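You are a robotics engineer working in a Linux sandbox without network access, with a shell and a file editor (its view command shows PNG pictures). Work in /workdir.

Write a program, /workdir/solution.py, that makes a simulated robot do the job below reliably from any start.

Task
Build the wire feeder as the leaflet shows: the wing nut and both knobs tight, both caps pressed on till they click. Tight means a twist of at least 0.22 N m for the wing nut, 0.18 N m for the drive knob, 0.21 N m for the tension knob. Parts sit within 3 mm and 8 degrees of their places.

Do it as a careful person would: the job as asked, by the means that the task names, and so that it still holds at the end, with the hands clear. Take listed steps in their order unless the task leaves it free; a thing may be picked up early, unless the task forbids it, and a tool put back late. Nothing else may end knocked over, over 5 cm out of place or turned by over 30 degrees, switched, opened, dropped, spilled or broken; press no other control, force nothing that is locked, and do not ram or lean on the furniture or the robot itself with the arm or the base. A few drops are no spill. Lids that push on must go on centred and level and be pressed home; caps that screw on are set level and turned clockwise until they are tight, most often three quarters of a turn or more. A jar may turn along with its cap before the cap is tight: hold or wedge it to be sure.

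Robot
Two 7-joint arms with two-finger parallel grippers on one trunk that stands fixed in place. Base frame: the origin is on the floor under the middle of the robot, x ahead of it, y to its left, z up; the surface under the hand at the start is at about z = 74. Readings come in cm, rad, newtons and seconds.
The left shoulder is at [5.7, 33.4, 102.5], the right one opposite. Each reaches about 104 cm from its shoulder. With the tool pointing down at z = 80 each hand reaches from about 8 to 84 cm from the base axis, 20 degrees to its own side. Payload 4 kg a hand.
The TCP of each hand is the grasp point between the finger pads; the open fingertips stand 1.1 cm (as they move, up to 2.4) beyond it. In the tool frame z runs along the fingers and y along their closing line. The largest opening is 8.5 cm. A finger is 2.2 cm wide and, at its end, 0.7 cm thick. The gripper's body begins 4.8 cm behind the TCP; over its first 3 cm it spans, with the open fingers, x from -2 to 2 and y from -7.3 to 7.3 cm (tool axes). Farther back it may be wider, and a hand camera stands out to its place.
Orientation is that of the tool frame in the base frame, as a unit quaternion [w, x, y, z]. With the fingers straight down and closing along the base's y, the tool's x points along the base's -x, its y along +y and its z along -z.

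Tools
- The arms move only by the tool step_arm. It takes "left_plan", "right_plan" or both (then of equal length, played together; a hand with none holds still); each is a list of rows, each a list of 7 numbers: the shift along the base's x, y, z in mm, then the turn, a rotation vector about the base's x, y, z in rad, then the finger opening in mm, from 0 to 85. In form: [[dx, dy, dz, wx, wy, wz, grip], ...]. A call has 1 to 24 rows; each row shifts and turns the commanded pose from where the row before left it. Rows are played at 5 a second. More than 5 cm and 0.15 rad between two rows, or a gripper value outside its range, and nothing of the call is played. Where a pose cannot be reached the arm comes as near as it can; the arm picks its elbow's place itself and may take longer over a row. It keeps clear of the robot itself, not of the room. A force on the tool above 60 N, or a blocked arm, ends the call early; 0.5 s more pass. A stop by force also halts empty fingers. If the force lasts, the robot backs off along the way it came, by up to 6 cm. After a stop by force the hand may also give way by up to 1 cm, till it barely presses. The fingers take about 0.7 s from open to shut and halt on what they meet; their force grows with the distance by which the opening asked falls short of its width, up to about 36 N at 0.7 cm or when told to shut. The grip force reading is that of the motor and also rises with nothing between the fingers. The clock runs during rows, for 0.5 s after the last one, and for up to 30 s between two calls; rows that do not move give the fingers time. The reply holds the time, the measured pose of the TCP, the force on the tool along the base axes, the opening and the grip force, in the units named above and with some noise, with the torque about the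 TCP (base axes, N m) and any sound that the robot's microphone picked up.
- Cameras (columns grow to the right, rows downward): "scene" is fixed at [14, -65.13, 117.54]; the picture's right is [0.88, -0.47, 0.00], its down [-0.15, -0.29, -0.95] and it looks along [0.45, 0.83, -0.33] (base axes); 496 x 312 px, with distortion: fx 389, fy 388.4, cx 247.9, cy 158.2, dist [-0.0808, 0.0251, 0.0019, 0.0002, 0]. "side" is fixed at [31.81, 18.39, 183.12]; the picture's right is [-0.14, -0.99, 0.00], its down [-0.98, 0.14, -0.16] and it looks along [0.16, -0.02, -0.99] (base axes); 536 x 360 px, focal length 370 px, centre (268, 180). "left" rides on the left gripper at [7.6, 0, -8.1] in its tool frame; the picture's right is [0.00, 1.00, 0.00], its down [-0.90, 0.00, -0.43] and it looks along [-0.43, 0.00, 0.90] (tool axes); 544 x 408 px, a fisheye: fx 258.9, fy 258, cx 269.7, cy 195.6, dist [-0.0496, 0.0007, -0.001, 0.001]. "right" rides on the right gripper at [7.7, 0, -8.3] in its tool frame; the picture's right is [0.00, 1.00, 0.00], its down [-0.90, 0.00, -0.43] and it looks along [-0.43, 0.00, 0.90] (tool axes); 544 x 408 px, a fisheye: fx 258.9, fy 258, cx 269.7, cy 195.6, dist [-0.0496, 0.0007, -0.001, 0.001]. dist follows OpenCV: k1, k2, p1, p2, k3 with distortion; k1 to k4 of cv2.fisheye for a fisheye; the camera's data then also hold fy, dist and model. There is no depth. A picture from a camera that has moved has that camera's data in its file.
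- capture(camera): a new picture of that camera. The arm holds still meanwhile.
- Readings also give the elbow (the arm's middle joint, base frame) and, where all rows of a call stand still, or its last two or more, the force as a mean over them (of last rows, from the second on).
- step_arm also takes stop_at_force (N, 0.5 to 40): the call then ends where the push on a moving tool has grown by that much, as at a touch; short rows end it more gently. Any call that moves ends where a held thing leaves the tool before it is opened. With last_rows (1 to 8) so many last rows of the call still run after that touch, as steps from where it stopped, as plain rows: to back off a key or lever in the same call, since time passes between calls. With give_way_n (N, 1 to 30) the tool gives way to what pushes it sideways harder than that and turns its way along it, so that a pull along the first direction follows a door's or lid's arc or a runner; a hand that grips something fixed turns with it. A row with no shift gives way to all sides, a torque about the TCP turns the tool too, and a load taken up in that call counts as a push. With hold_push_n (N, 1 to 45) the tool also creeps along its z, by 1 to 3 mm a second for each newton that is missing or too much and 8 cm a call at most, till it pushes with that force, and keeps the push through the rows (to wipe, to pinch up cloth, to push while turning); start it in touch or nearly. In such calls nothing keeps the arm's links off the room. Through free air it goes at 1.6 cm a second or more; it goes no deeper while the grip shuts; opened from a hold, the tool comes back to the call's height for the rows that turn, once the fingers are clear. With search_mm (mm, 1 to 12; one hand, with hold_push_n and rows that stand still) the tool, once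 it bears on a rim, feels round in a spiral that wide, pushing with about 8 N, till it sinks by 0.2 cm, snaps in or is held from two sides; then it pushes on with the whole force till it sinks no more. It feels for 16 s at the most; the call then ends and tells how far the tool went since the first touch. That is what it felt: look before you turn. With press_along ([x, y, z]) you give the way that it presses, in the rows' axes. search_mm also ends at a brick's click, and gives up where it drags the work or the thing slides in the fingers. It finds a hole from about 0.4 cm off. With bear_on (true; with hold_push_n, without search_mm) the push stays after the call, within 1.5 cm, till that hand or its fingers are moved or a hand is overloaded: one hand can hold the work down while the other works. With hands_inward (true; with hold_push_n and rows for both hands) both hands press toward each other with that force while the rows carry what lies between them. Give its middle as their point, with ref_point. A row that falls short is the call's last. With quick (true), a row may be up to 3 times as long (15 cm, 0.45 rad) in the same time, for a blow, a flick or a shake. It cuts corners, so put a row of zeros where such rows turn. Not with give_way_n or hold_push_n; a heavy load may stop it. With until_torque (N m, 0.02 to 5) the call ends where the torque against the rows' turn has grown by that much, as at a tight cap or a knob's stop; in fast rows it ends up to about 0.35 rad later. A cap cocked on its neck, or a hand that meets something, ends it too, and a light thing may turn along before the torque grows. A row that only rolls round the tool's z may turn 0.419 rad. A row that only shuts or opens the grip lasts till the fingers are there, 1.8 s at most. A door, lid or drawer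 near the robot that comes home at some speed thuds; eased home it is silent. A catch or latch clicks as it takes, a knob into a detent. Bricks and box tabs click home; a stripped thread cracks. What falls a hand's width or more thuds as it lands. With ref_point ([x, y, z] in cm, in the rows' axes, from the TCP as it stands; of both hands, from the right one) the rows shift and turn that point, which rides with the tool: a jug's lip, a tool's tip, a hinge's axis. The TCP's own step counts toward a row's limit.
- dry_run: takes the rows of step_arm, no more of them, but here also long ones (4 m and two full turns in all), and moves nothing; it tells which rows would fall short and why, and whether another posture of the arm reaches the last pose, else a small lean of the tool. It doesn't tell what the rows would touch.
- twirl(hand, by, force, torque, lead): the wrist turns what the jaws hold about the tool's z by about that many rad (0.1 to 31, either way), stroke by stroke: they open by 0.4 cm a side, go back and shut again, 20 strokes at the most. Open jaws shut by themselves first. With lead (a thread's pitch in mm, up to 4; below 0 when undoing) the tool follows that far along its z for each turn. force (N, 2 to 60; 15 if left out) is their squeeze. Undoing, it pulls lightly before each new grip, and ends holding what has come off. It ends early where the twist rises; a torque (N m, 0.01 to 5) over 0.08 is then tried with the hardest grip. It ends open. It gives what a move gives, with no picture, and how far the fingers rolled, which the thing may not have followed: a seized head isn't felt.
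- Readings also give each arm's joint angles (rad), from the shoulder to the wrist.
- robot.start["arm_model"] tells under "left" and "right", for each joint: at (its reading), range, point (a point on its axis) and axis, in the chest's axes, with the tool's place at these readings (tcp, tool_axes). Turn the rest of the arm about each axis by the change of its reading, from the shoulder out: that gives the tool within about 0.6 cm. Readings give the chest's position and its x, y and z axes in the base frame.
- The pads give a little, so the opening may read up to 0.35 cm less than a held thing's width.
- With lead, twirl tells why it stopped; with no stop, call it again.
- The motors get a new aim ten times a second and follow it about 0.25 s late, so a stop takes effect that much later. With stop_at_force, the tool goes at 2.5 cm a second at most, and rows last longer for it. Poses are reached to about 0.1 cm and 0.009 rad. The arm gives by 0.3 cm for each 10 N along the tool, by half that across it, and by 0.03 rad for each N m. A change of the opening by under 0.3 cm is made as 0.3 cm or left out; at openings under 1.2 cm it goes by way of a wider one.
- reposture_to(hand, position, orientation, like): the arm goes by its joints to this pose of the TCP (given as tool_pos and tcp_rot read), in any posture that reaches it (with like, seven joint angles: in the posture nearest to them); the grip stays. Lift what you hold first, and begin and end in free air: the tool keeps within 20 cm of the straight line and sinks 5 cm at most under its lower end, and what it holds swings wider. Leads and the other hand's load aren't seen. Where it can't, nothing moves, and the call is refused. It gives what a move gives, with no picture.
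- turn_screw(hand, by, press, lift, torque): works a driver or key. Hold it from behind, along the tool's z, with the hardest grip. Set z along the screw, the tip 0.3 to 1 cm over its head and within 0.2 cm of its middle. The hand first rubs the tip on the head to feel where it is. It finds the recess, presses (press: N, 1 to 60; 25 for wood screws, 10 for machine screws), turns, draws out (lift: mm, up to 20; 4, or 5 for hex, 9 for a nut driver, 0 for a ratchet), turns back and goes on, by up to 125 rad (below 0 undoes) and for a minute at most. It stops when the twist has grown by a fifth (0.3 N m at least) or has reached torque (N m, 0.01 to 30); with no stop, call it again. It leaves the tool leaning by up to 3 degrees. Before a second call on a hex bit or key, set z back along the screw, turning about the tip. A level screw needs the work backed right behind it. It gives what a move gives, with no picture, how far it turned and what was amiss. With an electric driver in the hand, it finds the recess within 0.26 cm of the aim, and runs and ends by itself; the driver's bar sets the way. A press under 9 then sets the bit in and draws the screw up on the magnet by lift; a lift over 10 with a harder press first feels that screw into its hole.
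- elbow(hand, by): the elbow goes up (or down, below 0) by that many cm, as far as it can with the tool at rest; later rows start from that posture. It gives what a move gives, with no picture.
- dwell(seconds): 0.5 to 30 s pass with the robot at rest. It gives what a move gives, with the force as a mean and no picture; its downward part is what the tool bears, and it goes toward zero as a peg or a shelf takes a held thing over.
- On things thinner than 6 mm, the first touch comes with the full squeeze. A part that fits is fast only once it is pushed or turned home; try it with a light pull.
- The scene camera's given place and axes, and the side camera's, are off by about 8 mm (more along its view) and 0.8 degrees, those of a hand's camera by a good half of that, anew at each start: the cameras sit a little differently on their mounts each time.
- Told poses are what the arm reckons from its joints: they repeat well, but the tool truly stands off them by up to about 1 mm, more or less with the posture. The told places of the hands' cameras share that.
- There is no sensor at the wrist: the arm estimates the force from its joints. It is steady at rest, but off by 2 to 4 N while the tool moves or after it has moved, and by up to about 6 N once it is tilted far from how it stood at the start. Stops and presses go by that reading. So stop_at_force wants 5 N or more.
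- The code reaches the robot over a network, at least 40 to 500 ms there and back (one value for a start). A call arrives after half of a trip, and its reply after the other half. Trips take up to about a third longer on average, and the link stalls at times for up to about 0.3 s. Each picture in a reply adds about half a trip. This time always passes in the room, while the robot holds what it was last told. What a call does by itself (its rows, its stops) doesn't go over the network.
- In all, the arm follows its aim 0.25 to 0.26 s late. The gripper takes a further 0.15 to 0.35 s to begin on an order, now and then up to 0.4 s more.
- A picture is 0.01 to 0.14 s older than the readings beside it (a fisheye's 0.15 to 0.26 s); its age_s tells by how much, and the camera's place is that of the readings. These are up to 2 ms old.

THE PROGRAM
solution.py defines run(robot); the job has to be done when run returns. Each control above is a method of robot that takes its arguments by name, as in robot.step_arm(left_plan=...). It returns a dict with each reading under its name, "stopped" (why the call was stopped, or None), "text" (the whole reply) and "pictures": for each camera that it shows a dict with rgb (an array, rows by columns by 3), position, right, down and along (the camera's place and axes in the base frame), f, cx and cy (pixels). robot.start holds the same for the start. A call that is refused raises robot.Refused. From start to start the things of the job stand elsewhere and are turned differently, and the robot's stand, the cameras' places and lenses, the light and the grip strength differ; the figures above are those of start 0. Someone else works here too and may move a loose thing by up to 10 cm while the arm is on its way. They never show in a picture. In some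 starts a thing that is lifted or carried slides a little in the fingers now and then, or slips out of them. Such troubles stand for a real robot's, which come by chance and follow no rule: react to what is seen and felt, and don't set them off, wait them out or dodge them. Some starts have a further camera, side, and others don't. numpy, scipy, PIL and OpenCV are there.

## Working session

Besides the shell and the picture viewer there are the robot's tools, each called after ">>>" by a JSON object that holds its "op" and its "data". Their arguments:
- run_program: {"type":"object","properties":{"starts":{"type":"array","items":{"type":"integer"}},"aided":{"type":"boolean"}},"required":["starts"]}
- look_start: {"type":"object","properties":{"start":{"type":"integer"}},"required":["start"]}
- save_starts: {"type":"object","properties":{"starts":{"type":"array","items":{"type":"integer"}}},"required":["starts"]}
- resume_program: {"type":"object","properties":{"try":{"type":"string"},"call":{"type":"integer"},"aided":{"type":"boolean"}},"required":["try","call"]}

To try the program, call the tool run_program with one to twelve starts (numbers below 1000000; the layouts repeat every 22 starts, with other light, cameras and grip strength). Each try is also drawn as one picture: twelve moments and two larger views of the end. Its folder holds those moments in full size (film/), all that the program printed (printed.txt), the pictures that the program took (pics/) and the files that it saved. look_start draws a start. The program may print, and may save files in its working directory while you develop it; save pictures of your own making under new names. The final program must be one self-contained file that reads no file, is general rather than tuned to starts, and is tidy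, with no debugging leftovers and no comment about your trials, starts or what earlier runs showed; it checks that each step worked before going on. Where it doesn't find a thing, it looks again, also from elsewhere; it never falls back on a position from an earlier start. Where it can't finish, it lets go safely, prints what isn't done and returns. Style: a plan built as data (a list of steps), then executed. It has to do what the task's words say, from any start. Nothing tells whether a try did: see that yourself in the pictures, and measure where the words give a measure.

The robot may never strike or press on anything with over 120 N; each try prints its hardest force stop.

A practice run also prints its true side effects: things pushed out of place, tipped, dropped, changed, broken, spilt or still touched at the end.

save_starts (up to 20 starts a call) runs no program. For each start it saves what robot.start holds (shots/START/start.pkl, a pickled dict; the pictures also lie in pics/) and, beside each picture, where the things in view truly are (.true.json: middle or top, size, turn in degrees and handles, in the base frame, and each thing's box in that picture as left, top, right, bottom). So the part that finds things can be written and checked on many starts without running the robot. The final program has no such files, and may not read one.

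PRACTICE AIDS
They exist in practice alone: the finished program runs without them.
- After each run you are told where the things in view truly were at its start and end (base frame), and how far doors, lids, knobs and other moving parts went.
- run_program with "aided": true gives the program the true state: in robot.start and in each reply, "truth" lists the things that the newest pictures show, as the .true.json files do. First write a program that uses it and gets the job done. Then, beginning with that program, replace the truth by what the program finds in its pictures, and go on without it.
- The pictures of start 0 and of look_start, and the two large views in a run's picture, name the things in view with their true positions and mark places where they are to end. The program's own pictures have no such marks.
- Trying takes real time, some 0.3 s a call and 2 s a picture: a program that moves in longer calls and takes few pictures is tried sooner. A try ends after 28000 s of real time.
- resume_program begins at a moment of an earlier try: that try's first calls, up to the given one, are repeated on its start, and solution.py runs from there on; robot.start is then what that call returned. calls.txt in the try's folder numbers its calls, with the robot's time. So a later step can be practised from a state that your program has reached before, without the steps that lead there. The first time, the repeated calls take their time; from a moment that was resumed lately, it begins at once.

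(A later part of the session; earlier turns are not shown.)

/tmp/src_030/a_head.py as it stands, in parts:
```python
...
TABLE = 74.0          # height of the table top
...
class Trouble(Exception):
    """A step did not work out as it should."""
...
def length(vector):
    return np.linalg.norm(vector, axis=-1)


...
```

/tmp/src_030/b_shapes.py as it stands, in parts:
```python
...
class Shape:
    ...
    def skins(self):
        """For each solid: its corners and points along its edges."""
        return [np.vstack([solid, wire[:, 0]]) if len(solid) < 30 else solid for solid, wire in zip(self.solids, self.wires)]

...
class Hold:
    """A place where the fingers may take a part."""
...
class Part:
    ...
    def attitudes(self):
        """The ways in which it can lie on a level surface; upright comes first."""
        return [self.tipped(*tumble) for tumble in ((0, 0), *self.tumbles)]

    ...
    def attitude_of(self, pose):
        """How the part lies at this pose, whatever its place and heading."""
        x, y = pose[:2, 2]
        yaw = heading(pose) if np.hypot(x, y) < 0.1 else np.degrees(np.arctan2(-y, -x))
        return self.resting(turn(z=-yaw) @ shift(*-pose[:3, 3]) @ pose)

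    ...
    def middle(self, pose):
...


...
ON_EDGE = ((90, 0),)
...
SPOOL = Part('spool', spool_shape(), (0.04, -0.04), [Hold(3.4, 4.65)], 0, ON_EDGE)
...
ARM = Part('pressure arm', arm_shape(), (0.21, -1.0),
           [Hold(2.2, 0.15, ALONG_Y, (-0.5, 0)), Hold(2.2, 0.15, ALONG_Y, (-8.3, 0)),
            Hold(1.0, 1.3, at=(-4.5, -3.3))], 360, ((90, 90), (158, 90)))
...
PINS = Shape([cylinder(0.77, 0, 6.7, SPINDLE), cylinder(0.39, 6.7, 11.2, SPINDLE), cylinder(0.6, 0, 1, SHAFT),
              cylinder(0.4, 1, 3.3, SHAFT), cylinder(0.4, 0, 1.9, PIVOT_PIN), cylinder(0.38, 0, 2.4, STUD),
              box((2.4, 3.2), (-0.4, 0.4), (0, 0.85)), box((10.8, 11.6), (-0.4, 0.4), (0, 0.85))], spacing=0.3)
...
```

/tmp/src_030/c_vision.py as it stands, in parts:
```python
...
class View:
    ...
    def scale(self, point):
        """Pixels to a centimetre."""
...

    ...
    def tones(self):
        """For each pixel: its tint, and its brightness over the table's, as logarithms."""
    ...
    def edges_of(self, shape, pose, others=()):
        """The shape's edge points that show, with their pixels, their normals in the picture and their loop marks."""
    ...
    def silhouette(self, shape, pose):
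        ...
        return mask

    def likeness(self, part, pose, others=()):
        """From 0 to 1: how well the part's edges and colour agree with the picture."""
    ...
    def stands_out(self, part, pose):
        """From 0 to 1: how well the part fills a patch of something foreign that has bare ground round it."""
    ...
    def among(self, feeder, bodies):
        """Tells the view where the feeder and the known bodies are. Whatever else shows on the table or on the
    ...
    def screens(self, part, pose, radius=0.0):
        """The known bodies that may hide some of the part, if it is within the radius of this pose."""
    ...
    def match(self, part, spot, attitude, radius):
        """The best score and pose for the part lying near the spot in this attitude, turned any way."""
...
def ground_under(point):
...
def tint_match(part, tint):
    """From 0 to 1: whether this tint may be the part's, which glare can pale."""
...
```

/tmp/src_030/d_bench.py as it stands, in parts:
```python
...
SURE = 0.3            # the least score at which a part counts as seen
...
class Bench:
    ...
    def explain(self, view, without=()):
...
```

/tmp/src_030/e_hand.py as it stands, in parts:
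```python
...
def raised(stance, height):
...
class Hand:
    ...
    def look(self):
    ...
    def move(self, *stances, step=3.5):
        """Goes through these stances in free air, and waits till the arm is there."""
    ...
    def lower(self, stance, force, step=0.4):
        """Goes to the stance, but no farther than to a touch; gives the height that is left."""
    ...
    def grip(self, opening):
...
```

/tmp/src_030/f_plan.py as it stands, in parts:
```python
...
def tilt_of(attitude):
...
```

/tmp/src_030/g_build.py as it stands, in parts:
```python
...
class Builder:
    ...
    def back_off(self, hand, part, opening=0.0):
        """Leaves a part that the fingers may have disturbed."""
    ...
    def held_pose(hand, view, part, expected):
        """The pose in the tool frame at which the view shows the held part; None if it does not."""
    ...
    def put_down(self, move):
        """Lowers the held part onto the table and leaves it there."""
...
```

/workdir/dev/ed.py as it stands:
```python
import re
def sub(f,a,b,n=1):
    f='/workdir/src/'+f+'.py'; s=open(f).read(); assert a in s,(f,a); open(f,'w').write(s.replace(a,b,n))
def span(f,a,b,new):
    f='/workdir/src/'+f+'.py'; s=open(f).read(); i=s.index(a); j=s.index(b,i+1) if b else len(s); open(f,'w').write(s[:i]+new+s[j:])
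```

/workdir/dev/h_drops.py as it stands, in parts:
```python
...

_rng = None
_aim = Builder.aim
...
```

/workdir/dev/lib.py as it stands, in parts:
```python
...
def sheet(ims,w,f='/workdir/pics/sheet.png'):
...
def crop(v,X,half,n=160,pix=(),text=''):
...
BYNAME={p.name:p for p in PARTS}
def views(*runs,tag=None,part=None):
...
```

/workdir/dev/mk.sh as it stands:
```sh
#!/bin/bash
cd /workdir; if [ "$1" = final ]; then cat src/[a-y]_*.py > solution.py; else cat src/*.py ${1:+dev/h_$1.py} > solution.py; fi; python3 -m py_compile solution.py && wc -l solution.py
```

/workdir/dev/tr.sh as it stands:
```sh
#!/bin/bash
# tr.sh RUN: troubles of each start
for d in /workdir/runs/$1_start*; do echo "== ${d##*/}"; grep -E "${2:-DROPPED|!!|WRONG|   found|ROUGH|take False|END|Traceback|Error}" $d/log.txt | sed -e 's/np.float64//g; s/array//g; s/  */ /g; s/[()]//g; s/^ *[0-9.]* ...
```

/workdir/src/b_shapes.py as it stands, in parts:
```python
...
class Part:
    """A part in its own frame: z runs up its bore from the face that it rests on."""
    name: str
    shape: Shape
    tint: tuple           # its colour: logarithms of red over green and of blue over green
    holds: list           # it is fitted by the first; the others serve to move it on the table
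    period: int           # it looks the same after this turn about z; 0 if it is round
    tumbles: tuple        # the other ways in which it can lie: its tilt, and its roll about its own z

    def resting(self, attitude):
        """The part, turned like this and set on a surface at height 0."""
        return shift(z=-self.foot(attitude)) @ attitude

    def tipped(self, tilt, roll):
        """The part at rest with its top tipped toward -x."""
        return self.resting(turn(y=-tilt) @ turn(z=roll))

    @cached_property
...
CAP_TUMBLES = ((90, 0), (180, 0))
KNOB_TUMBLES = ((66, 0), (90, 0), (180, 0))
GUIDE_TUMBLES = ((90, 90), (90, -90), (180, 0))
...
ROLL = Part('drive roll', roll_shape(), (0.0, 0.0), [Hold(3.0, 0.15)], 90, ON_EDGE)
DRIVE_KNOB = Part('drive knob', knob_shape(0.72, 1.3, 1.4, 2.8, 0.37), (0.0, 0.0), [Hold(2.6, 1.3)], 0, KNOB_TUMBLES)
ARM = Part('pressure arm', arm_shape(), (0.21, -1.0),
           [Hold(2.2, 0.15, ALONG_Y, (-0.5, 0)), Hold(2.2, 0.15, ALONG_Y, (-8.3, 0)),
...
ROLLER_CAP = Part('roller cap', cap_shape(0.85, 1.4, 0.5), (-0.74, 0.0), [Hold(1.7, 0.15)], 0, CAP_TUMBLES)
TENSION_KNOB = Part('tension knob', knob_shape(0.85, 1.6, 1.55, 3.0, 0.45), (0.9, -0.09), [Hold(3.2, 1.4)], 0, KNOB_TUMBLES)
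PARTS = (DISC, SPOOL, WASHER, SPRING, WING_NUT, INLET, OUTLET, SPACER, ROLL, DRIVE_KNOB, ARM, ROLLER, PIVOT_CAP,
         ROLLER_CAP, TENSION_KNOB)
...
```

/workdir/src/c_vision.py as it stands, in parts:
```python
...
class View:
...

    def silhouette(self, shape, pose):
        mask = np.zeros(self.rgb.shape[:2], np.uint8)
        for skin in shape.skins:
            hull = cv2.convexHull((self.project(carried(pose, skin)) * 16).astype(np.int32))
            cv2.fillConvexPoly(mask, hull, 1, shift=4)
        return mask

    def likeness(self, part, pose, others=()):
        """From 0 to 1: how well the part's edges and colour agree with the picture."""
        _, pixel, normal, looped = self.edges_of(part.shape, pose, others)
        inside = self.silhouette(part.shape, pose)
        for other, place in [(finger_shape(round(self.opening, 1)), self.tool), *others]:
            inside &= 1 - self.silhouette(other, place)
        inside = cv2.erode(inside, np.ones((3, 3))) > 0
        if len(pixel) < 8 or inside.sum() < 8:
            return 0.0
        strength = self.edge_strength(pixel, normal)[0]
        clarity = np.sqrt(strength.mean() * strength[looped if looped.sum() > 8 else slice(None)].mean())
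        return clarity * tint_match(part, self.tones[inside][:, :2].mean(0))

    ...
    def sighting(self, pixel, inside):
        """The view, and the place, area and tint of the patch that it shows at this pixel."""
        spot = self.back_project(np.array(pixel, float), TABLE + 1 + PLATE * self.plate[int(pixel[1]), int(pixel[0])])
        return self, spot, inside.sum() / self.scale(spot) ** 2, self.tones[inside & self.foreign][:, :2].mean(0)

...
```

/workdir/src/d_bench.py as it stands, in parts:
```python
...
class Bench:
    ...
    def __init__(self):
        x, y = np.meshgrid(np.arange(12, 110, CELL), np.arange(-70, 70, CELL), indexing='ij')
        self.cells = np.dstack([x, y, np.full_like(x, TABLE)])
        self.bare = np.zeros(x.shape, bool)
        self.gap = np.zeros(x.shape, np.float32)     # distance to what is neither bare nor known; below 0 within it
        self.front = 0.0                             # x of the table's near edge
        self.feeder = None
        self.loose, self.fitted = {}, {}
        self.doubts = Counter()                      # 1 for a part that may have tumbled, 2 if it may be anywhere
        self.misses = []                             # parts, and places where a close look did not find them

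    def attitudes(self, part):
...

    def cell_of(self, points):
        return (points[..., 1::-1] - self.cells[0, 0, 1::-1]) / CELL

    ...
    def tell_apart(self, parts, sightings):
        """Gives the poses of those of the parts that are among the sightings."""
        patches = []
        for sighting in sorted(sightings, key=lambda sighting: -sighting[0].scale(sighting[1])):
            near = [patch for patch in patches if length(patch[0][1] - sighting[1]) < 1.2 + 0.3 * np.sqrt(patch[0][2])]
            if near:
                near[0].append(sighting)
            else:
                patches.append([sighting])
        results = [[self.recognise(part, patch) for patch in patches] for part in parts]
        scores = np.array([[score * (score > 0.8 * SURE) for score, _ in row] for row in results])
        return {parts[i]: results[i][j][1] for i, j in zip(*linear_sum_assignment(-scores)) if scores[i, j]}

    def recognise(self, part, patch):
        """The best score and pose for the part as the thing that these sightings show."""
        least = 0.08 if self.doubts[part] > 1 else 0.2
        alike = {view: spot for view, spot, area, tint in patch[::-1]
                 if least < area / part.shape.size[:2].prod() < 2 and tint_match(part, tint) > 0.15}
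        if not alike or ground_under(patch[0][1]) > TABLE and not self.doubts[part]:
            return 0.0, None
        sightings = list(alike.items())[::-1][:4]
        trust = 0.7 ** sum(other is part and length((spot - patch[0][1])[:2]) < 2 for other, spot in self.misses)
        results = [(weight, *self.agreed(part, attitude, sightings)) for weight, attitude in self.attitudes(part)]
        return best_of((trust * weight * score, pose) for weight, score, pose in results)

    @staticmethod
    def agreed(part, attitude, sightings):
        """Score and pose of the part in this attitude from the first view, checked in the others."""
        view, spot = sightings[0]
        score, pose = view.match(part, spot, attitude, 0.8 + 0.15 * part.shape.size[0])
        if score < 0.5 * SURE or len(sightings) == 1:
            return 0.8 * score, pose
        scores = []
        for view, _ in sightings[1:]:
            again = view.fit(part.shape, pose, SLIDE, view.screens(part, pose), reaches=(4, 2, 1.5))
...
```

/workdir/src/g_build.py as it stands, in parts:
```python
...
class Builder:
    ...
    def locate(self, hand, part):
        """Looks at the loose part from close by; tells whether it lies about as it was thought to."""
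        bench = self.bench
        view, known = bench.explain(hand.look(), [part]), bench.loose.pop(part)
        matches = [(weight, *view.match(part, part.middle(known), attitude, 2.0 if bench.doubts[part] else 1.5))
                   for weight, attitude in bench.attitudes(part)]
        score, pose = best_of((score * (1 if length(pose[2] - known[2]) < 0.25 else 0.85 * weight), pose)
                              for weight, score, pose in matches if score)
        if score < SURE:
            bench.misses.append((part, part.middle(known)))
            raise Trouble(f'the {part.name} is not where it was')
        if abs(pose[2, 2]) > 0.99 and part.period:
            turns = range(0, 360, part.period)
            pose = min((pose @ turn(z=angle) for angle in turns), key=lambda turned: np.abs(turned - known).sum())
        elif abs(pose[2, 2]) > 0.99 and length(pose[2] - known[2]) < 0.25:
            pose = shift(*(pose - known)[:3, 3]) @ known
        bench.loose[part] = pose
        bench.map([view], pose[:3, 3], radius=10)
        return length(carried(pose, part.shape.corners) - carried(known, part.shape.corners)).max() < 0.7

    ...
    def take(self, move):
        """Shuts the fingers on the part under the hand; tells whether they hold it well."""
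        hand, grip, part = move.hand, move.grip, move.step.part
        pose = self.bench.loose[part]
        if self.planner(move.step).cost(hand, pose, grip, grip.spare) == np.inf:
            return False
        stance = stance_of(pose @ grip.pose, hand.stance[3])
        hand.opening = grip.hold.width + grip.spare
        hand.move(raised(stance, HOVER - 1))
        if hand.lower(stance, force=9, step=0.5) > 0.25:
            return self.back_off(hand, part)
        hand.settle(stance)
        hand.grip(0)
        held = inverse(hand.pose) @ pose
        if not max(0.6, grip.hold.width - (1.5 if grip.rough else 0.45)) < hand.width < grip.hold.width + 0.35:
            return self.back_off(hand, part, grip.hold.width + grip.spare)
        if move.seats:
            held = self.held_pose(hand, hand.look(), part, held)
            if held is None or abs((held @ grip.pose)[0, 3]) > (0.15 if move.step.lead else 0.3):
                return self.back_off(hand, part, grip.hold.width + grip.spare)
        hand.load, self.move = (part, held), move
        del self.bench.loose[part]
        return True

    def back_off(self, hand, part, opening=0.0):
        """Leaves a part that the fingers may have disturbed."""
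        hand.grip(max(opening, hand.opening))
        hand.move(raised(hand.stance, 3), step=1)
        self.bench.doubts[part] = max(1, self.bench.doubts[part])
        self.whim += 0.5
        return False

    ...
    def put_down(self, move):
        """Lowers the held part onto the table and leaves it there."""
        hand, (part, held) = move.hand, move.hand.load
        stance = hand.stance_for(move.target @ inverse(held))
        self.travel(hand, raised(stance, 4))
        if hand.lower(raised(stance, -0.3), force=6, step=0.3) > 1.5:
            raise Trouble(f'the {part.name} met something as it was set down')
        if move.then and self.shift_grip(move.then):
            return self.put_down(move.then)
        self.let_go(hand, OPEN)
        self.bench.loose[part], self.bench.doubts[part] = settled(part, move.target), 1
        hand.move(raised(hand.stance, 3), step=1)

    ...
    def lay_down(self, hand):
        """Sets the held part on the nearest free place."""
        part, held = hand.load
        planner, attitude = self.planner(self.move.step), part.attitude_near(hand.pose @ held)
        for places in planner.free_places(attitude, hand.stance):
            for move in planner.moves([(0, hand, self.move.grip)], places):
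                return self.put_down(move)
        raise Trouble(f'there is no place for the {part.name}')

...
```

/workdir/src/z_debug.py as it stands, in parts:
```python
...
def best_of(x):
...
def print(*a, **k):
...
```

```bash
cd /workdir; cat > /tmp/e4.py <<'EOF'
exec(open('/workdir/dev/ed.py').read())
sub('b_shapes','''and its roll about its own z
''','''and its roll about its own z
    brass: int = 0        # so many of its solids, from the first on, do not have that colour
''')
sub('b_shapes','KNOB_TUMBLES = ((66, 0)','KNOB_TUMBLES = ((69, 0)')
sub('b_shapes','''[Hold(2.6, 1.3)], 0, KNOB_TUMBLES)''','''[Hold(2.6, 1.3)], 0,
                  KNOB_TUMBLES, brass=1)''')
sub('b_shapes',''' [Hold(3.2, 1.4)], 0, KNOB_TUMBLES)''',''' [Hold(3.2, 1.4)], 0,
                    KNOB_TUMBLES, brass=1)''')
sub('c_vision','''    def silhouette(self, shape, pose):
        mask = np.zeros(self.rgb.shape[:2], np.uint8)
        for skin in shape.skins:''','''    def silhouette(self, shape, pose, first=0):
        mask = np.zeros(self.rgb.shape[:2], np.uint8)
        for skin in shape.skins[first:]:''')
sub('c_vision','''        inside = self.silhouette(part.shape, pose)
        for other''','''        inside = self.silhouette(part.shape, pose, part.brass)
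        for other''')
sub('c_vision','''"""The view, and the place, area and tint of the patch that it shows at this pixel."""''','''"""The view, and the place, area and tints (mean and median) of the patch that it shows at this pixel."""''')
sub('c_vision','''        return self, spot, inside.sum() / self.scale(spot) ** 2, self.tones[inside & self.foreign][:, :2].mean(0)''','''        tints = self.tones[inside & self.foreign][:, :2]
        return self, spot, inside.sum() / self.scale(spot) ** 2, (tints.mean(0), np.median(tints, axis=0))''')
sub('d_bench','''        self.misses = []                             # parts, and places where a close look did not find them
''','''        self.misses = []                             # parts, and poses at which they could not be had
''')
sub('d_bench','''    def cell_of(self''','''    def trust(self, part, pose):
        """Less than 1 if the part could not be had at this place before, and still less if it was to lie like this."""
        near = [other for missed, other in self.misses if missed is part and length((other - pose)[:2, 3]) < 2.5]
        return np.prod([0.65 if other[2, :3] @ pose[2, :3] > 0.9 else 0.85 for other in near])

    def cell_of(self''')
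sub('d_bench','''[[score * (score > 0.8 * SURE) for score, _ in row] for row in results]''','''[[score for score, _ in row] for row in results]''')
span('d_bench','''        alike = {view''','''    @staticmethod
    def agreed''','''        alike = {view: spot for view, spot, area, tints in patch[::-1] if least < area / part.shape.size[:2].prod() < 2
                 and max(tint_match(part, tint) for tint in tints) > 0.15}
        if not alike or ground_under(patch[0][1]) > TABLE and not self.doubts[part]:
            return 0.0, None
        sightings = list(alike.items())[::-1][:4]
        results = [(weight, *self.agreed(part, attitude, sightings)) for weight, attitude in self.attitudes(part)]
        return best_of((weight * score * self.trust(part, pose), pose)
                       for weight, score, pose in results if weight * score > 0.8 * SURE)

''')
span('g_build','''        score, pose = best_of((score * (1 if length''','''            raise Trouble(f'the {part.name} is not where''','''        _, pose = best_of((score * bench.trust(part, pose) * (1 if length(pose[2] - known[2]) < 0.25 else 0.9 * weight), pose)
                          for weight, score, pose in matches if weight * score > SURE)
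        if pose is None:
            bench.misses.append((part, known))
''')
span('g_build','''        if not max(0.6, grip.hold.width''','''        hand.load, self.move = (part, held), move''','''        good = max(0.6, grip.hold.width - (1.5 if grip.rough else 0.45)) < hand.width < grip.hold.width + 0.35
        if good and move.seats:
            view = self.bench.explain(hand.look(), [part])
            seen = self.held_pose(hand, view, part, held)
            held = held if seen is None and view.screens(part, pose) else seen
            good = held is not None and abs(hand.width - grip.hold.width) < 0.22
            good = good and abs((held @ grip.pose)[0, 3]) < (0.15 if move.step.lead else 0.3)
        if not good:
            return self.back_off(hand, part, grip.hold.width + grip.spare)
''')
sub('g_build','''        self.whim += 0.5
''','''        self.bench.misses.append((part, self.bench.loose[part]))
        self.whim += 0.5
''')
sub('g_build','''        if hand.lower(raised(stance, -0.3), force=6, step=0.3) > 1.5:''','''        if all(hand.lower(raised(stance, -0.3), force=6, step=0.3) > 1.5 for _ in range(2)):''')
sub('g_build','''                return self.put_down(move)
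        raise Trouble(f'there is''','''                self.bench.misses.append((part, move.target))
                return self.put_down(move)
        raise Trouble(f'there is''')
EOF
python3 /tmp/e4.py; cat > dev/t_loc.py <<'EOF'
exec(open('/workdir/dev/lib.py').read())
# attitude discrimination in all close looks
import collections
R=collections.defaultdict(list); seen=set()
for d in views(*sys.argv[1:],tag='locate'):
    p,t=d['p'],d['t']
    if not t or length(p.middle(d['known'])-t['centre'])>1.5 or p in (SPOOL,ARM): continue
    k=(d['run'],p.name,tuple(np.round(t['centre'])))
    if k in seen: continue
    seen.add(k); v=d['v'].among(d['feeder'],[(PINS,d['feeder'])]+[(BYNAME[n].shape,d['feeder']@x) for n,x in d['fitted'].items()])
    S=[(round(tilt_of(a)),v.match(p,p.middle(d['known']),a,2.0)[0]) for a in p.attitudes]
    ok=lambda x: abs(x-t['tilt'])<25 or p.tumbles==ON_EDGE and abs(180-x-t['tilt'])<25
    tr=max([s for x,s in S if ok(x)],default=0); fa=max([(s,x) for x,s in S if not ok(x)])
    R[p.name,10*round(t['tilt']/10)].append((tr,*fa))
for k,v in sorted(R.items()): v=np.array(v); print(k,len(v),'true %.2f..%.2f'%(v[:,0].min(),v[:,0].max()),'false/true',np.sort(v[:,1]/v[:,0])[-4:],set(v[:,2].astype(int).tolist()))
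EOF
timeout 550 python3 dev/t_loc.py 030 031 028_start[5-7]
```

```text
('brake disc', 0) 12 true 0.47..0.68 false/true [0.16 0.27 0.29 0.33] {90}
('brake spring', 0) 11 true 0.62..0.75 false/true [0.52 0.56 0.57 0.58] {90}
('drive knob', 0) 12 true 0.47..0.75 false/true [0.53 0.54 0.54 0.7 ] {90, 69}
('drive roll', 0) 12 true 0.63..0.74 false/true [0.37 0.39 0.42 0.42] {90}
('inlet guide', 0) 13 true 0.37..0.67 false/true [0.68 0.69 0.74 0.77] {90}
('inlet guide', 180) 1 true 0.43..0.43 false/true [0.69] {0}
('outlet guide', 0) 11 true 0.52..0.69 false/true [0.57 0.58 0.67 0.7 ] {90}
('outlet guide', 90) 1 true 0.62..0.62 false/true [0.62] {0}
('pivot cap', 0) 11 true 0.62..0.70 false/true [0.89 0.89 0.9  0.95] {90}
('pivot cap', 180) 1 true 0.70..0.70 false/true [0.95] {0}
('pressure roller', 0) 10 true 0.69..0.76 false/true [0.56 0.56 0.56 0.57] {90}
('roller cap', 0) 9 true 0.77..0.82 false/true [0.93 0.93 0.98 0.98] {90}
('roller cap', 90) 3 true 0.71..0.78 false/true [0.94 0.97 0.99] {0}
('shaft spacer', 0) 11 true 0.77..0.81 false/true [0.57 0.57 0.57 0.57] {90}
('shaft spacer', 180) 1 true 0.67..0.67 false/true [0.5] {90}
('spool washer', 0) 10 true 0.72..0.84 false/true [0.31 0.33 0.33 0.33] {90}
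('tension knob', 0) 9 true 0.77..0.86 false/true [0.48 0.48 0.48 0.48] {90}
('tension knob', 90) 1 true 0.62..0.62 false/true [0.32] {180}
('wing nut', 0) 9 true 0.53..0.70 false/true [0.94 0.99 1.   1.01] {123, 180}
('wing nut', 90) 11 true 0.45..0.63 false/true [0.74 0.76 0.77 0.79] {123, 180}
('wing nut', 120) 1 true 0.65..0.65 false/true [0.62] {90}
```

```bash
cd /workdir; sed -e 's/S=\[(round(tilt_of(a)),v.match(p,p.middle(d\[.known.\]),a,2.0)\[0\])/S=[(round(tilt_of(a)),prec(v,p,*v.match(p,p.middle(d["known"]),a,2.0)))/; s/p in (SPOOL,ARM)/p not in (WING_NUT,PIVOT_CAP,ROLLER_CAP,INLET,DRIVE_KNOB)/' -e '2a\
def prec(v,p,s,P):\
    if not s: return 0\
    _,px,nm,_=v.edges_of(p.shape,P,v.screens(p,P)); t,f=v.nearest_edges(px,nm,2)\
    return s*np.mean(f/(1+(length(t-px)/0.6)**2))' dev/t_loc.py > /tmp/t4.py; timeout 550 python3 /tmp/t4.py 030 031 028_start[5-7]
```

```text
('drive knob', 0) 12 true 0.32..0.55 false/true [0.35 0.35 0.35 0.36] {90}
('inlet guide', 0) 13 true 0.26..0.49 false/true [0.45 0.47 0.49 0.64] {90}
('inlet guide', 180) 1 true 0.31..0.31 false/true [0.62] {0}
('pivot cap', 0) 11 true 0.42..0.53 false/true [0.66 0.66 0.67 0.68] {90}
('pivot cap', 180) 1 true 0.46..0.46 false/true [1.06] {0}
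('roller cap', 0) 9 true 0.53..0.66 false/true [0.71 0.72 0.75 0.77] {90}
('roller cap', 90) 3 true 0.47..0.61 false/true [0.59 0.63 0.87] {0}
('wing nut', 0) 9 true 0.25..0.47 false/true [0.88 0.89 1.19 1.27] {180}
('wing nut', 90) 11 true 0.23..0.36 false/true [0.56 0.59 0.63 0.66] {0, 123, 180}
('wing nut', 120) 1 true 0.39..0.39 false/true [0.51] {90}
```

```bash
cd /workdir; sed -i 's/^_rng = None/_rng = None\nATTEMPTS = 5/' dev/h_drops.py; dev/mk.sh drops
```

```text
1942 solution.py
```

>>> {"op": "run_program", "data": {"starts": [10,11,12,13], "aided": true}}

```text
start 10: the program ran to its end; ended at 2794 s after 1318 calls; force stops 0; side effects: none; picture: runs/032_start10/film.png
truly, at the start (base frame, cm): brake disc middle [66.5, 13.9, 74.5], turned -118.0 degrees; small wire spool middle [33.4, 16.0, 76.9], turned 144.0 degrees; spool washer middle [46.5, 22.1, 74.5], turned -14.0 degrees; brake spring middle [70.4, 20.7, 75.0], turned -82.0 degrees; inlet guide middle [61.1, -33.8, 75.3], turned -39.0 degrees; outlet guide middle [59.7, -29.2, 75.3], turned -14.0 degrees; shaft spacer middle [62.2, -23.7, 74.5], turned -79.0 degrees; drive roll middle [51.3, -27.4, 74.6], turned -171.0 degrees; pressure arm middle [69.1, -9.6, 75.5], turned -91.0 degrees; pressure roller middle [43.5, -34.8, 74.6], turned 14.0 degrees; wing nut middle [40.2, 3.1, 74.8], turned 5.0 degrees; drive knob middle [37.7, -7.4, 75.4], turned -13.0 degrees; roller cap middle [74.5, -11.9, 74.7], turned 2.0 degrees; pivot cap middle [72.4, -30.6, 74.8], turned -82.0 degrees; tension knob middle [73.9, -21.7, 75.5], turned -128.0 degrees; feeder base middle [57.0, -6.0, 82.0], turned -90.0 degrees
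truly, at the end (base frame, cm): brake disc middle [57.0, 1.6, 79.3], turned 152.0 degrees; small wire spool middle [57.0, 1.5, 82.7], turned 145.0 degrees; spool washer middle [57.0, 1.6, 86.1], turned -58.0 degrees; brake spring middle [57.0, 1.7, 87.6], turned -67.0 degrees; inlet guide middle [57.0, -8.1, 80.1], turned -90.0 degrees; outlet guide middle [57.0, -18.1, 80.1], turned -90.0 degrees; shaft spacer middle [55.5, -13.0, 79.3], turned -156.0 degrees; drive roll middle [55.5, -13.0, 80.4], turned -180.0 degrees; pressure arm middle [60.2, -13.2, 80.3], turned -89.0 degrees; pressure roller middle [58.6, -13.1, 80.4], turned -23.0 degrees; wing nut middle [57.0, 1.5, 90.4], turned -1.0 degrees; drive knob middle [30.8, -21.4, 75.3], turned 177.0 degrees; roller cap middle [58.6, -13.1, 81.8], turned -88.0 degrees; pivot cap middle [61.8, -8.8, 80.7], turned -44.0 degrees; tension knob middle [61.8, -17.5, 82.0], turned -127.0 degrees; magnet middle [47.5, 37.0, 75.7], turned -90.0 degrees
the drive knob is not where it was
the drive knob is not where it was
the drive knob is not where it was
the drive knob is not where it was
no way to take the pivot cap was found

start 11: the program ran to its end; ended at 4389 s after 1879 calls; force stops 0; side effects: none; picture: runs/032_start11/film.png
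truly, at the start (base frame, cm): brake disc middle [71.4, 13.6, 74.5], turned 72.0 degrees; small wire spool middle [44.5, 24.7, 76.9], turned -146.0 degrees; spool washer middle [76.8, 25.2, 74.5], turned 112.0 degrees; brake spring middle [42.3, 2.9, 75.0], turned -170.0 degrees; inlet guide middle [49.3, -23.3, 75.3], turned -21.0 degrees; outlet guide middle [40.5, -15.0, 75.3], turned -97.0 degrees; shaft spacer middle [45.7, -12.2, 74.5], turned -36.0 degrees; drive roll middle [58.1, -31.7, 74.6], turned 47.0 degrees; pressure arm middle [72.8, -20.9, 75.5], turned 151.0 degrees; pressure roller middle [64.8, -31.9, 74.6], turned -52.0 degrees; wing nut middle [68.8, -4.7, 74.8], turned 107.0 degrees; drive knob middle [74.2, 3.2, 75.4], turned -154.0 degrees; roller cap middle [41.0, -33.2, 74.7], turned -59.0 degrees; pivot cap middle [39.3, -27.7, 74.8], turned -140.0 degrees; tension knob middle [59.2, -21.7, 75.5], turned -39.0 degrees; feeder base middle [57.0, -1.0, 82.0], turned -90.0 degrees
truly, at the end (base frame, cm): brake disc middle [57.0, 6.6, 79.3], turned 121.0 degrees; small wire spool middle [57.0, 6.5, 82.7], turned -162.0 degrees; spool washer middle [57.0, 6.4, 86.1], turned 113.0 degrees; brake spring middle [56.9, 6.6, 87.6], turned 59.0 degrees; inlet guide middle [55.4, -4.7, 79.6], turned -63.0 degrees; outlet guide middle [56.9, -13.1, 80.1], turned -92.0 degrees; shaft spacer middle [55.5, -8.0, 79.3], turned 57.0 degrees; drive roll middle [55.4, -8.0, 80.8], turned 90.0 degrees; pressure arm middle [60.2, -8.1, 80.3], turned -90.0 degrees; pressure roller middle [58.6, -8.0, 80.4], turned -116.0 degrees; wing nut middle [65.4, -26.9, 74.8], turned 167.0 degrees; drive knob middle [55.4, -8.0, 83.0], turned -170.0 degrees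; roller cap middle [58.6, -7.9, 81.9], turned -127.0 degrees; pivot cap middle [61.8, -3.8, 80.6], turned 112.0 degrees; tension knob middle [59.2, -13.8, 80.3], turned -109.0 degrees; magnet middle [47.5, 42.0, 75.7], turned -90.0 degrees
the brake spring is not where it was
the brake spring is not where it was
the wing nut is not where it was
no way to take the wing nut was found
no way to take the inlet guide was found
no way to take the inlet guide was found
no way to take the inlet guide was found
the inlet guide is not where it was
the shaft spacer is not where it was
the shaft spacer is not where it was
the pressure roller is not where it was
the tension knob is not where it was
the tension knob is not where it was
the tension knob is not where it was
the tension knob is not where it was

start 12: the program ran to its end; ended at 3510 s after 1596 calls; force stops 0; side effects: none; picture: runs/032_start12/film.png
truly, at the start (base frame, cm): brake disc middle [75.0, 24.6, 74.5], turned -52.0 degrees; small wire spool middle [37.9, 30.2, 76.9], turned 89.0 degrees; spool washer middle [60.7, 42.9, 74.5], turned -61.0 degrees; brake spring middle [50.9, 33.9, 75.0], turned -5.0 degrees; inlet guide middle [64.7, -22.3, 75.3], turned -11.0 degrees; outlet guide middle [41.8, 12.9, 75.3], turned 129.0 degrees; shaft spacer middle [65.3, -29.5, 74.5], turned 60.0 degrees; drive roll middle [79.1, -21.3, 74.6], turned 92.0 degrees; pressure arm middle [73.2, 1.9, 75.5], turned -84.0 degrees; pressure roller middle [69.0, -16.7, 74.6], turned -156.0 degrees; wing nut middle [76.4, 11.3, 74.8], turned 79.0 degrees; drive knob middle [54.1, -15.8, 75.4], turned 57.0 degrees; roller cap middle [39.0, 5.4, 74.7], turned 46.0 degrees; pivot cap middle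 [45.8, -16.2, 74.8], turned 56.0 degrees; tension knob middle [41.6, -4.9, 75.5], turned -167.0 degrees; short tube middle [54.3, -28.7, 75.2], turned 0.0 degrees
truly, at the end (base frame, cm): brake disc middle [56.9, 16.5, 79.3], turned -53.0 degrees; small wire spool middle [52.7, 19.8, 83.8], turned 54.0 degrees; spool washer middle [60.7, 42.9, 74.5], turned -61.0 degrees; brake spring middle [50.9, 33.9, 75.0], turned -5.0 degrees; inlet guide middle [44.9, 4.5, 74.8], turned -63.0 degrees; outlet guide middle [57.0, -3.1, 80.1], turned -90.0 degrees; shaft spacer middle [55.5, 2.0, 79.3], turned 44.0 degrees; drive roll middle [55.4, 2.0, 80.4], turned 180.0 degrees; pressure arm middle [60.3, 1.8, 80.3], turned -90.0 degrees; pressure roller middle [58.6, 1.9, 80.4], turned 129.0 degrees; wing nut middle [76.4, 11.3, 74.8], turned 79.0 degrees; drive knob middle [55.5, 2.0, 83.0], turned 65.0 degrees; roller cap middle [58.6, 2.0, 81.8], turned 14.0 degrees; pivot cap middle [61.8, 6.2, 80.7], turned 71.0 degrees; tension knob middle [61.8, -2.5, 82.0], turned -146.0 degrees; magnet middle [47.5, 52.0, 75.7], turned -90.0 degrees
no way to take the spool was found
the spool is not where it was
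the spool is not where it was
the spool was not found
the inlet guide is not where it was
the inlet guide is not where it was
the inlet guide met something as it was set down
the inlet guide is not where it was
the drive roll slipped out of the fingers

start 13: the program ran to its end; ended at 2970 s after 1325 calls; force stops 0; side effects: none; picture: runs/032_start13/film.png
truly, at the start (base frame, cm): brake disc middle [71.8, 28.8, 74.5], turned 97.0 degrees; small wire spool middle [38.4, 27.4, 76.9], turned -2.0 degrees; spool washer middle [69.1, -2.5, 74.5], turned -171.0 degrees; brake spring middle [48.6, 19.9, 75.0], turned -17.0 degrees; inlet guide middle [54.2, -19.6, 75.3], turned 66.0 degrees; outlet guide middle [43.3, -9.2, 75.3], turned 72.0 degrees; shaft spacer middle [73.8, -9.4, 74.5], turned -3.0 degrees; drive roll middle [58.2, -26.0, 74.6], turned -149.0 degrees; pressure arm middle [69.7, -21.2, 75.5], turned -76.0 degrees; pressure roller middle [60.9, -33.4, 74.6], turned 9.0 degrees; wing nut middle [64.0, 17.6, 74.8], turned 112.0 degrees; drive knob middle [70.8, 5.2, 75.4], turned -88.0 degrees; roller cap middle [80.8, -19.0, 74.7], turned -24.0 degrees; pivot cap middle [46.7, -20.4, 74.8], turned 61.0 degrees; tension knob middle [79.1, 4.7, 75.5], turned -53.0 degrees; feeder base middle [57.0, -1.0, 82.0], turned -90.0 degrees
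truly, at the end (base frame, cm): brake disc middle [56.9, 6.5, 79.3], turned -164.0 degrees; small wire spool middle [53.5, 19.7, 79.0], turned -2.0 degrees; spool washer middle [69.1, -2.5, 74.5], turned -171.0 degrees; brake spring middle [43.5, 24.3, 75.0], turned 65.0 degrees; inlet guide middle [57.0, -3.1, 80.1], turned -90.0 degrees; outlet guide middle [57.0, -13.1, 80.1], turned -91.0 degrees; shaft spacer middle [55.4, -8.0, 79.3], turned -167.0 degrees; drive roll middle [55.5, -8.0, 80.4], turned -88.0 degrees; pressure arm middle [60.3, -8.1, 80.3], turned -90.0 degrees; pressure roller middle [58.7, -8.0, 80.4], turned -66.0 degrees; wing nut middle [64.0, 17.6, 74.8], turned 112.0 degrees; drive knob middle [32.1, -16.7, 75.3], turned 154.0 degrees; roller cap middle [58.6, -8.0, 81.9], turned 47.0 degrees; pivot cap middle [61.8, -3.8, 80.7], turned 46.0 degrees; tension knob middle [61.8, -12.5, 82.0], turned -75.0 degrees; magnet middle [47.5, 42.0, 75.7], turned -90.0 degrees
no way to take the spool was found
the spool is not where it was
no way to take the spool was found
no way to take the spool was found
the drive knob is not where it was
no way to take the drive knob was found
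the drive knob is not where it was
the drive knob is not where it was
the tension knob is not where it was
```

```bash
cd /workdir; dev/tr.sh 032 "DROPPED|!!|   found|ROUGH|take False" 125 | sed -e 's/ False \[/ [/; s/TRUE/T/; s/yaw [-0-9.]* //; s/is not where it was/gone/; s/plan [0-9.]*s//; s/^\(#[0-9]* DROPPED [a-z ]*\).*/\1/; s/\(.*ROUGH[a-z ]*\)cost.*/\1/' | awk '/DROPPED/{printf "\n%s", $0; next} {sub(/^#[0-9]+ /,""); printf " | %s", $0}' | awk 'gsub(/\|/,"|")>1' | cut -c1-900
```

```text
 | == 032_start10 | take False w 5.84
#156 DROPPED spool washer  | found spool washer 1 [50.41, 14.34, 74.5], 0 T [50.3, 14.4, 74.5] tilt 0 | take False w 4.92
#350 DROPPED inlet guide  | found inlet guide 1 [61.21, -26.74, 74.8], 90 T [60.8, -26.8, 74.8] tilt 90 | take False w 5.05 | INLET GUIDE  right stage ROUGH inlet guide 
#510 DROPPED shaft spacer  | found shaft spacer 1 [60.41, -21.16, 74.5], 0 T [60.4, -21.1, 74.5] tilt 0 | SHAFT SPACER  right stage ROUGH shaft spacer 
#605 DROPPED drive knob  | found drive knob 1 [61.22, 4.64, 80.1], 90 T [30.8, -21.4, 75.3] tilt 90 | DRIVE KNOB  left stage ROUGH drive knob  | !! the drive knob gone | found drive knob 2 [49.52, -43.67, 75.21], 69 T [30.8, -21.4, 75.3] tilt 90 | DRIVE KNOB  right stage ROUGH drive knob  | !! the drive knob gone | found drive knob 3 [49.14, -43.92, 75.3], 90 T [30.8, -21.4, 75.3] tilt 90 | DRIVE KNOB  right stage ROUGH drive knob  | !! the drive knob gone | found drive knob 4 [69.79, -55.04, 75.3], 90 T [30.8, -21.4, 75.3] tilt 90 | DRIVE KNOB  right stage ROUGH drive knob  | !! the drive knob gone | !! GAVE UP drive knob
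#1103 DROPPED pivot cap  | found pivot cap 1 [70.75, -54.53, 75.], 90 T [61.8, -8.8, 80.7] tilt 0 | !! no way to take the pivot cap was found | found pivot cap 2 True False T [61.8, -8.8, 80.7] tilt 0
#1214 DROPPED roller cap  | found roller cap 1 [72.88, -7.19, 74.7], 180 T [72.8, -7.2, 74.7] tilt 180 | == 032_start11
#174 DROPPED brake spring  | found brake spring 1 [48.17, -26.57, 74.86], 90 T [48.9, 13.8, 74.9] tilt 90 | !! the brake spring gone | found brake spring 2 [49.08, 13.64, 74.86], 90 T [48.9, 13.8, 74.9] tilt 90 | BRAKE SPRING  left stage ROUGH brake spring  | take False w 3.2 | !! the brake spring gone | found brake spring 2 [61.67, 18.22, 75.], 0 T [61.7, 18.2, 75.0] tilt 0 | !! the wing nut gone | found wing nut 2 [69.78, -54.86, 75.53], 60 T [65.4, -26.9, 74.8] tilt 90 | !! no way to take the wing nut was found | found wing nut 3 True False T [65.4, -26.9, 74.8] tilt 90
#586 DROPPED inlet guide  | found inlet guide 1 [70.43, -56.57, 74.8], 90 T [55.3, -5.2, 79.6] tilt 90 | !! no way to take the inlet guide was found | found inlet guide 2 [71.45, -56.1 , 74.8], 90 T [55.3, -5.2, 79.6] tilt 90 | !! no way to take the inlet guide was found | found inlet guide 3 [69.89, -55.31, 75.81], 150 T [55.3, -5.2, 79.6] tilt 90 | !! no way to take the inlet guide was found | found inlet guide 4 [48.9 , -38.84, 75.8], 90 T [55.3, -5.2, 79.6] tilt 90 | INLET GUIDE  right stage ROUGH inlet guide  | INLET GUIDE  right stage ROUGH inlet guide  | !! the inlet guide gone | !! GAVE UP inlet guide
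#944 DROPPED shaft spacer  | found shaft spacer 1 [76.99, -52.47, 74.5], 0 T [55.5, -8.0, 80.7] tilt 17 | !! the shaft spacer gone | found shaft spacer 2 [55.48, -8.08, 81.7], 0 T [55.5, -8.0, 80.7] tilt 17 | !! the shaft spacer gone | found shaft spacer 3 True False T [55.5, -8.0, 80.7] tilt 17
#1309 DROPPED pressure roller  | found pressure roller 1 [71. , -56.07, 74.6], 0 T [58.6, -8.1, 80.4] tilt 0 | !! the pressure roller gone | found pressure roller 2 True False T [58.6, -8.1, 80.4] tilt 0
#1547 DROPPED tension knob  | found tension knob 1 [62.61, -19.14, 75.6], 90 T [59.2, -13.8, 80.3] tilt 90 | TENSION KNOB  right stage ROUGH tension knob  | !! the tension knob gone | found tension knob 2 [59.02, -13.73, 80.4], 90 T [59.2, -13.8, 80.3] tilt 90 | TENSION KNOB  right stage ROUGH tension knob  | !! the tension knob gone | found tension knob 3 [57.84, -13.4 , 80.28], 69 T [59.2, -13.8, 80.3] tilt 90 | TENSION KNOB  right stage ROUGH tension knob  | !! the tension knob gone | found tension knob 4 [60.98, -16.58, 75.6], 90 T [59.2, -13.8, 80.3] tilt 90 | TENSION KNOB  right stage ROUGH tension knob  | !! the tension knob gone | !! GAVE UP tension knob | == 032_start12
#133 DROPPED spool  | found spool 1 [83.04, -3.64, 79.], 90 T [52.7, 19.8, 83.8] tilt 90 | !! no way to take the spool was found | found spool 3 [52.64, 19.96, 83.8], 90 T [52.7, 19.8, 83.8] tilt 90 | !! the spool gone | found spool 4 [85.84, 29.88, 79.], 90 T [52.7, 19.8, 83.8] tilt 90 | SPOOL  left stage ROUGH spool  | !! the spool gone | !! the spool was not found | !! GAVE UP spool
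#533 DROPPED inlet guide  | found inlet guide 1 [69.81, -40.18, 75.8], 90 T [53.7, 5.0, 80.1] tilt 0 | INLET GUIDE  right stage ROUGH inlet guide  | !! the inlet guide gone | found inlet guide 2 [50.42, -40.27, 74.8], 90 T [53.7, 5.0, 80.1] tilt 0 | INLET GUIDE  right stage ROUGH inlet guide  | INLET GUIDE  right stage ROUGH inlet guide  | INLET GUIDE  right stage ROUGH inlet guide  | !! the inlet guide gone | found inlet guide 3 [49.02, -34.23, 75.8], 90 T [53.7, 5.0, 80.1] tilt 0 | INLET GUIDE  right stage ROUGH inlet guide  | !! the inlet guide met something as it was set down | found inlet guide 1 [50.64, -45.79, 74.8], 90 T [53.7, 5.0, 80.1] tilt 0 | INLET GUIDE  right stage ROUGH inlet guide  | INLET GUIDE  right stage ROUGH inlet guide  | INLET GUIDE  right stage ROUGH inlet guide  | INLET GUIDE  right stage ROUGH inlet guide  | !! the inlet guide gone | !! GAVE UP inlet guide
#902 DROPPED outlet guide  | found outlet guide 1 [47.3 , -6.55, 74.8], 90 T [47.2, -6.6, 74.8] tilt 90 | OUTLET GUIDE  right stage ROUGH outlet guide  | take False w 3.59
#1062 DROPPED drive roll  | found drive roll 1 [64.2 , -22.97, 74.6], 0 T [64.2, -22.8, 74.6] tilt 0 | !! the drive roll slipped out of the fingers | found drive roll 2 [58.13, -7.02, 74.6], 0 T [58.1, -7.1, 74.6] tilt 0
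#1411 DROPPED roller cap  | found roller cap 1 [59.51, 7.91, 79.5], 0 T [59.7, 7.9, 79.6] tilt 90 | ROLLER CAP  left stage ROUGH roller cap  | ROLLER CAP  left stage ROUGH roller cap  | ROLLER CAP  left stage ROUGH roller cap  | ROLLER CAP  left stage ROUGH roller cap  | take False w 3.12 | take False w 4.6
#1537 DROPPED tension knob  | found tension knob 1 [41.71, -4.95, 75.5], 0 T [41.6, -4.9, 75.5] tilt 0 | take False w 4.6 | == 032_start13
#145 DROPPED spool  | found spool 1 [86.55, -8.05, 79.], 90 T [53.5, 19.7, 79.0] tilt 90 | !! no way to take the spool was found | found spool 2 [53.58, 19.75, 79.], 90 T [53.5, 19.7, 79.0] tilt 90 | !! the spool gone | found spool 3 [84.25, -87.45, 79.], 90 T [53.5, 19.7, 79.0] tilt 90 | !! no way to take the spool was found | found spool 4 [84.23, -87.63, 79.], 90 T [53.5, 19.7, 79.0] tilt 90 | !! no way to take the spool was found | !! GAVE UP spool
#605 DROPPED shaft spacer  | found shaft spacer 1 [80.35, -19.93, 74.5], 0 T [80.4, -19.9, 74.5] tilt 0 | take False w 3.65 | SHAFT SPACER  right stage ROUGH shaft spacer 
#706 DROPPED drive knob  | found drive knob 1 [32.18, -16.59, 75.3], 90 T [32.1, -16.7, 75.3] tilt 90 | !! the drive knob gone | found drive knob 2 [84.33, 26.97, 75.3], 90 T [32.1, -16.7, 75.3] tilt 90 | !! no way to take the drive knob was found | found drive knob 3 [49.06, -44.64, 75.3], 90 T [32.1, -16.7, 75.3] tilt 90 | DRIVE KNOB  right stage ROUGH drive knob  | !! the drive knob gone | found drive knob 4 [50.29, -9.58, 80.63], 120 T [32.1, -16.7, 75.3] tilt 90 | !! the drive knob gone | !! GAVE UP drive knob
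#1208 DROPPED tension knob  | found tension knob 1 [52.89, -3.06, 80.4], 90 T [56.4, -8.6, 82.5] tilt 0 | TENSION KNOB  right stage ROUGH tension knob  | !! the tension knob gone | found tension knob 2 [56.53, -8.48, 82.7], 0 T [56.4, -8.6, 82.5] tilt 0
```

```bash
cd /workdir; cat > dev/t_gone.py <<'EOF'
exec(open('/workdir/dev/lib.py').read())
# close looks at doubted parts: score terms of the best match, when the part is truly there
def among(d): return d['v'].among(d['feeder'],[(PINS,d['feeder'])]+[(BYNAME[n].shape,d['feeder']@x) for n,x in d['fitted'].items()])
ims=[]
for d in views(*sys.argv[1:],tag='locate'):
    p,t=d['p'],d['t']; there=t and length(p.middle(d['known'])-t['centre'])<1.5
    if there and t['tilt']<5 and t['centre'][2]<77.5: continue
    v=among(d); A=[p.attitude_of(d['known'])]+[a for a in p.attitudes]
    s,P=best_of(v.match(p,p.middle(d['known']),a,2.0) for a in A)
    if P is None: continue
    l,o=v.likeness(p,P,v.screens(p,P)),v.stands_out(p,P)
    if there and s<0.36 or not there and s>0.25:
        print(d['run'],d['n'],p.name,'THERE' if there else 'not',round(s,2),'like %.2f out %.2f'%(l,o),p.middle(P),round(tilt_of(P)))
        ims.append(crop(v,p.middle(d['known']),max(3,p.shape.size[0]),180,[v.edges_of(p.shape,P,v.screens(p,P))[1]],'%s %d %.2f %.2f'%('T' if there else 'F',d['n'],l,o)))
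sheet(ims,7)
EOF
timeout 560 python3 dev/t_gone.py 031 032
```

```text
031_start7 520 drive knob not 0.27 like 0.59 out 0.46 [60.04 17.57 80.03] 66
031_start7 694 drive knob not 0.31 like 0.59 out 0.53 [57.79 -8.38 80.1 ] 90
031_start8 358 wing nut not 0.52 like 0.66 out 0.79 [71.44 19.87 75.  ] 0
031_start8 420 wing nut not 0.58 like 0.73 out 0.78 [68.17 16.85 75.  ] 0
031_start9 179 spool THERE 0.14 like 0.31 out 0.46 [57.25 23.77 76.9 ] 0
031_start9 1118 inlet guide THERE 0.31 like 0.53 out 0.58 [57.4  -5.26 80.1 ] 0
031_start9 1773 roller cap not 0.76 like 0.83 out 0.91 [67.09 18.1  74.85] 90
031_start9 1778 roller cap not 0.8 like 0.88 out 0.91 [66.92 18.5  74.7 ] 0
031_start9 1792 roller cap not 0.77 like 0.88 out 0.88 [69.43 13.07 74.7 ] 0
031_start9 1812 tension knob not 0.78 like 0.85 out 0.93 [ 60.5  -28.83  75.5 ] 0
032_start10 708 drive knob not 0.28 like 0.48 out 0.58 [ 49.1  -43.21  75.21] 69
032_start10 931 drive knob not 0.3 like 0.54 out 0.56 [ 69.14 -55.14  75.3 ] 90
032_start11 911 inlet guide not 0.35 like 0.57 out 0.60 [ 49.28 -38.55  75.8 ] 90
032_start11 914 inlet guide not 0.28 like 0.39 out 0.72 [ 48.17 -38.71  74.8 ] 90
032_start11 1054 shaft spacer THERE 0.22 like 0.72 out 0.31 [55.12 -7.56 79.3 ] 0
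032_start11 1650 tension knob THERE 0.26 like 0.50 out 0.52 [ 58.81 -13.69  80.28] 69
032_start11 1763 tension knob THERE 0.18 like 0.40 out 0.46 [ 58.78 -13.66  80.28] 69
032_start12 294 spool THERE 0.02 like 0.03 out 0.71 [52.68 19.38 83.8 ] 90
032_start12 572 inlet guide not 0.29 like 0.48 out 0.60 [ 69.76 -40.18  75.8 ] 90
032_start12 635 inlet guide not 0.31 like 0.51 out 0.61 [ 49.84 -40.06  75.8 ] 90
032_start12 638 inlet guide not 0.38 like 0.60 out 0.63 [ 49.72 -40.32  74.8 ] 90
032_start12 641 inlet guide not 0.26 like 0.37 out 0.71 [ 48.38 -40.06  74.8 ] 90
032_start12 752 inlet guide not 0.35 like 0.57 out 0.61 [ 49.49 -34.39  75.8 ] 90
032_start12 877 inlet guide not 0.38 like 0.59 out 0.64 [ 49.66 -45.8   74.8 ] 90
032_start12 880 inlet guide not 0.33 like 0.54 out 0.61 [ 49.79 -45.68  75.8 ] 90
032_start12 883 inlet guide not 0.47 like 0.65 out 0.72 [ 48.29 -45.81  74.8 ] 90
032_start12 886 inlet guide not 0.3 like 0.43 out 0.70 [ 48.3 -45.6  74.8] 90
032_start12 1325 pressure arm THERE 0.34 like 0.72 out 0.48 [55.71  7.83 80.3 ] 0
032_start13 246 spool THERE 0.0 like 0.00 out 0.87 [53.72 19.45 79.  ] 90
032_start13 745 drive knob THERE 0.27 like 0.37 out 0.73 [ 32.15 -16.58  75.3 ] 90
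032_start13 1027 drive knob not 0.26 like 0.67 out 0.39 [52.1  -8.88 80.01] 69
032_start13 1309 tension knob THERE 0.26 like 0.44 out 0.59 [55.54 -9.24 80.4 ] 90
```

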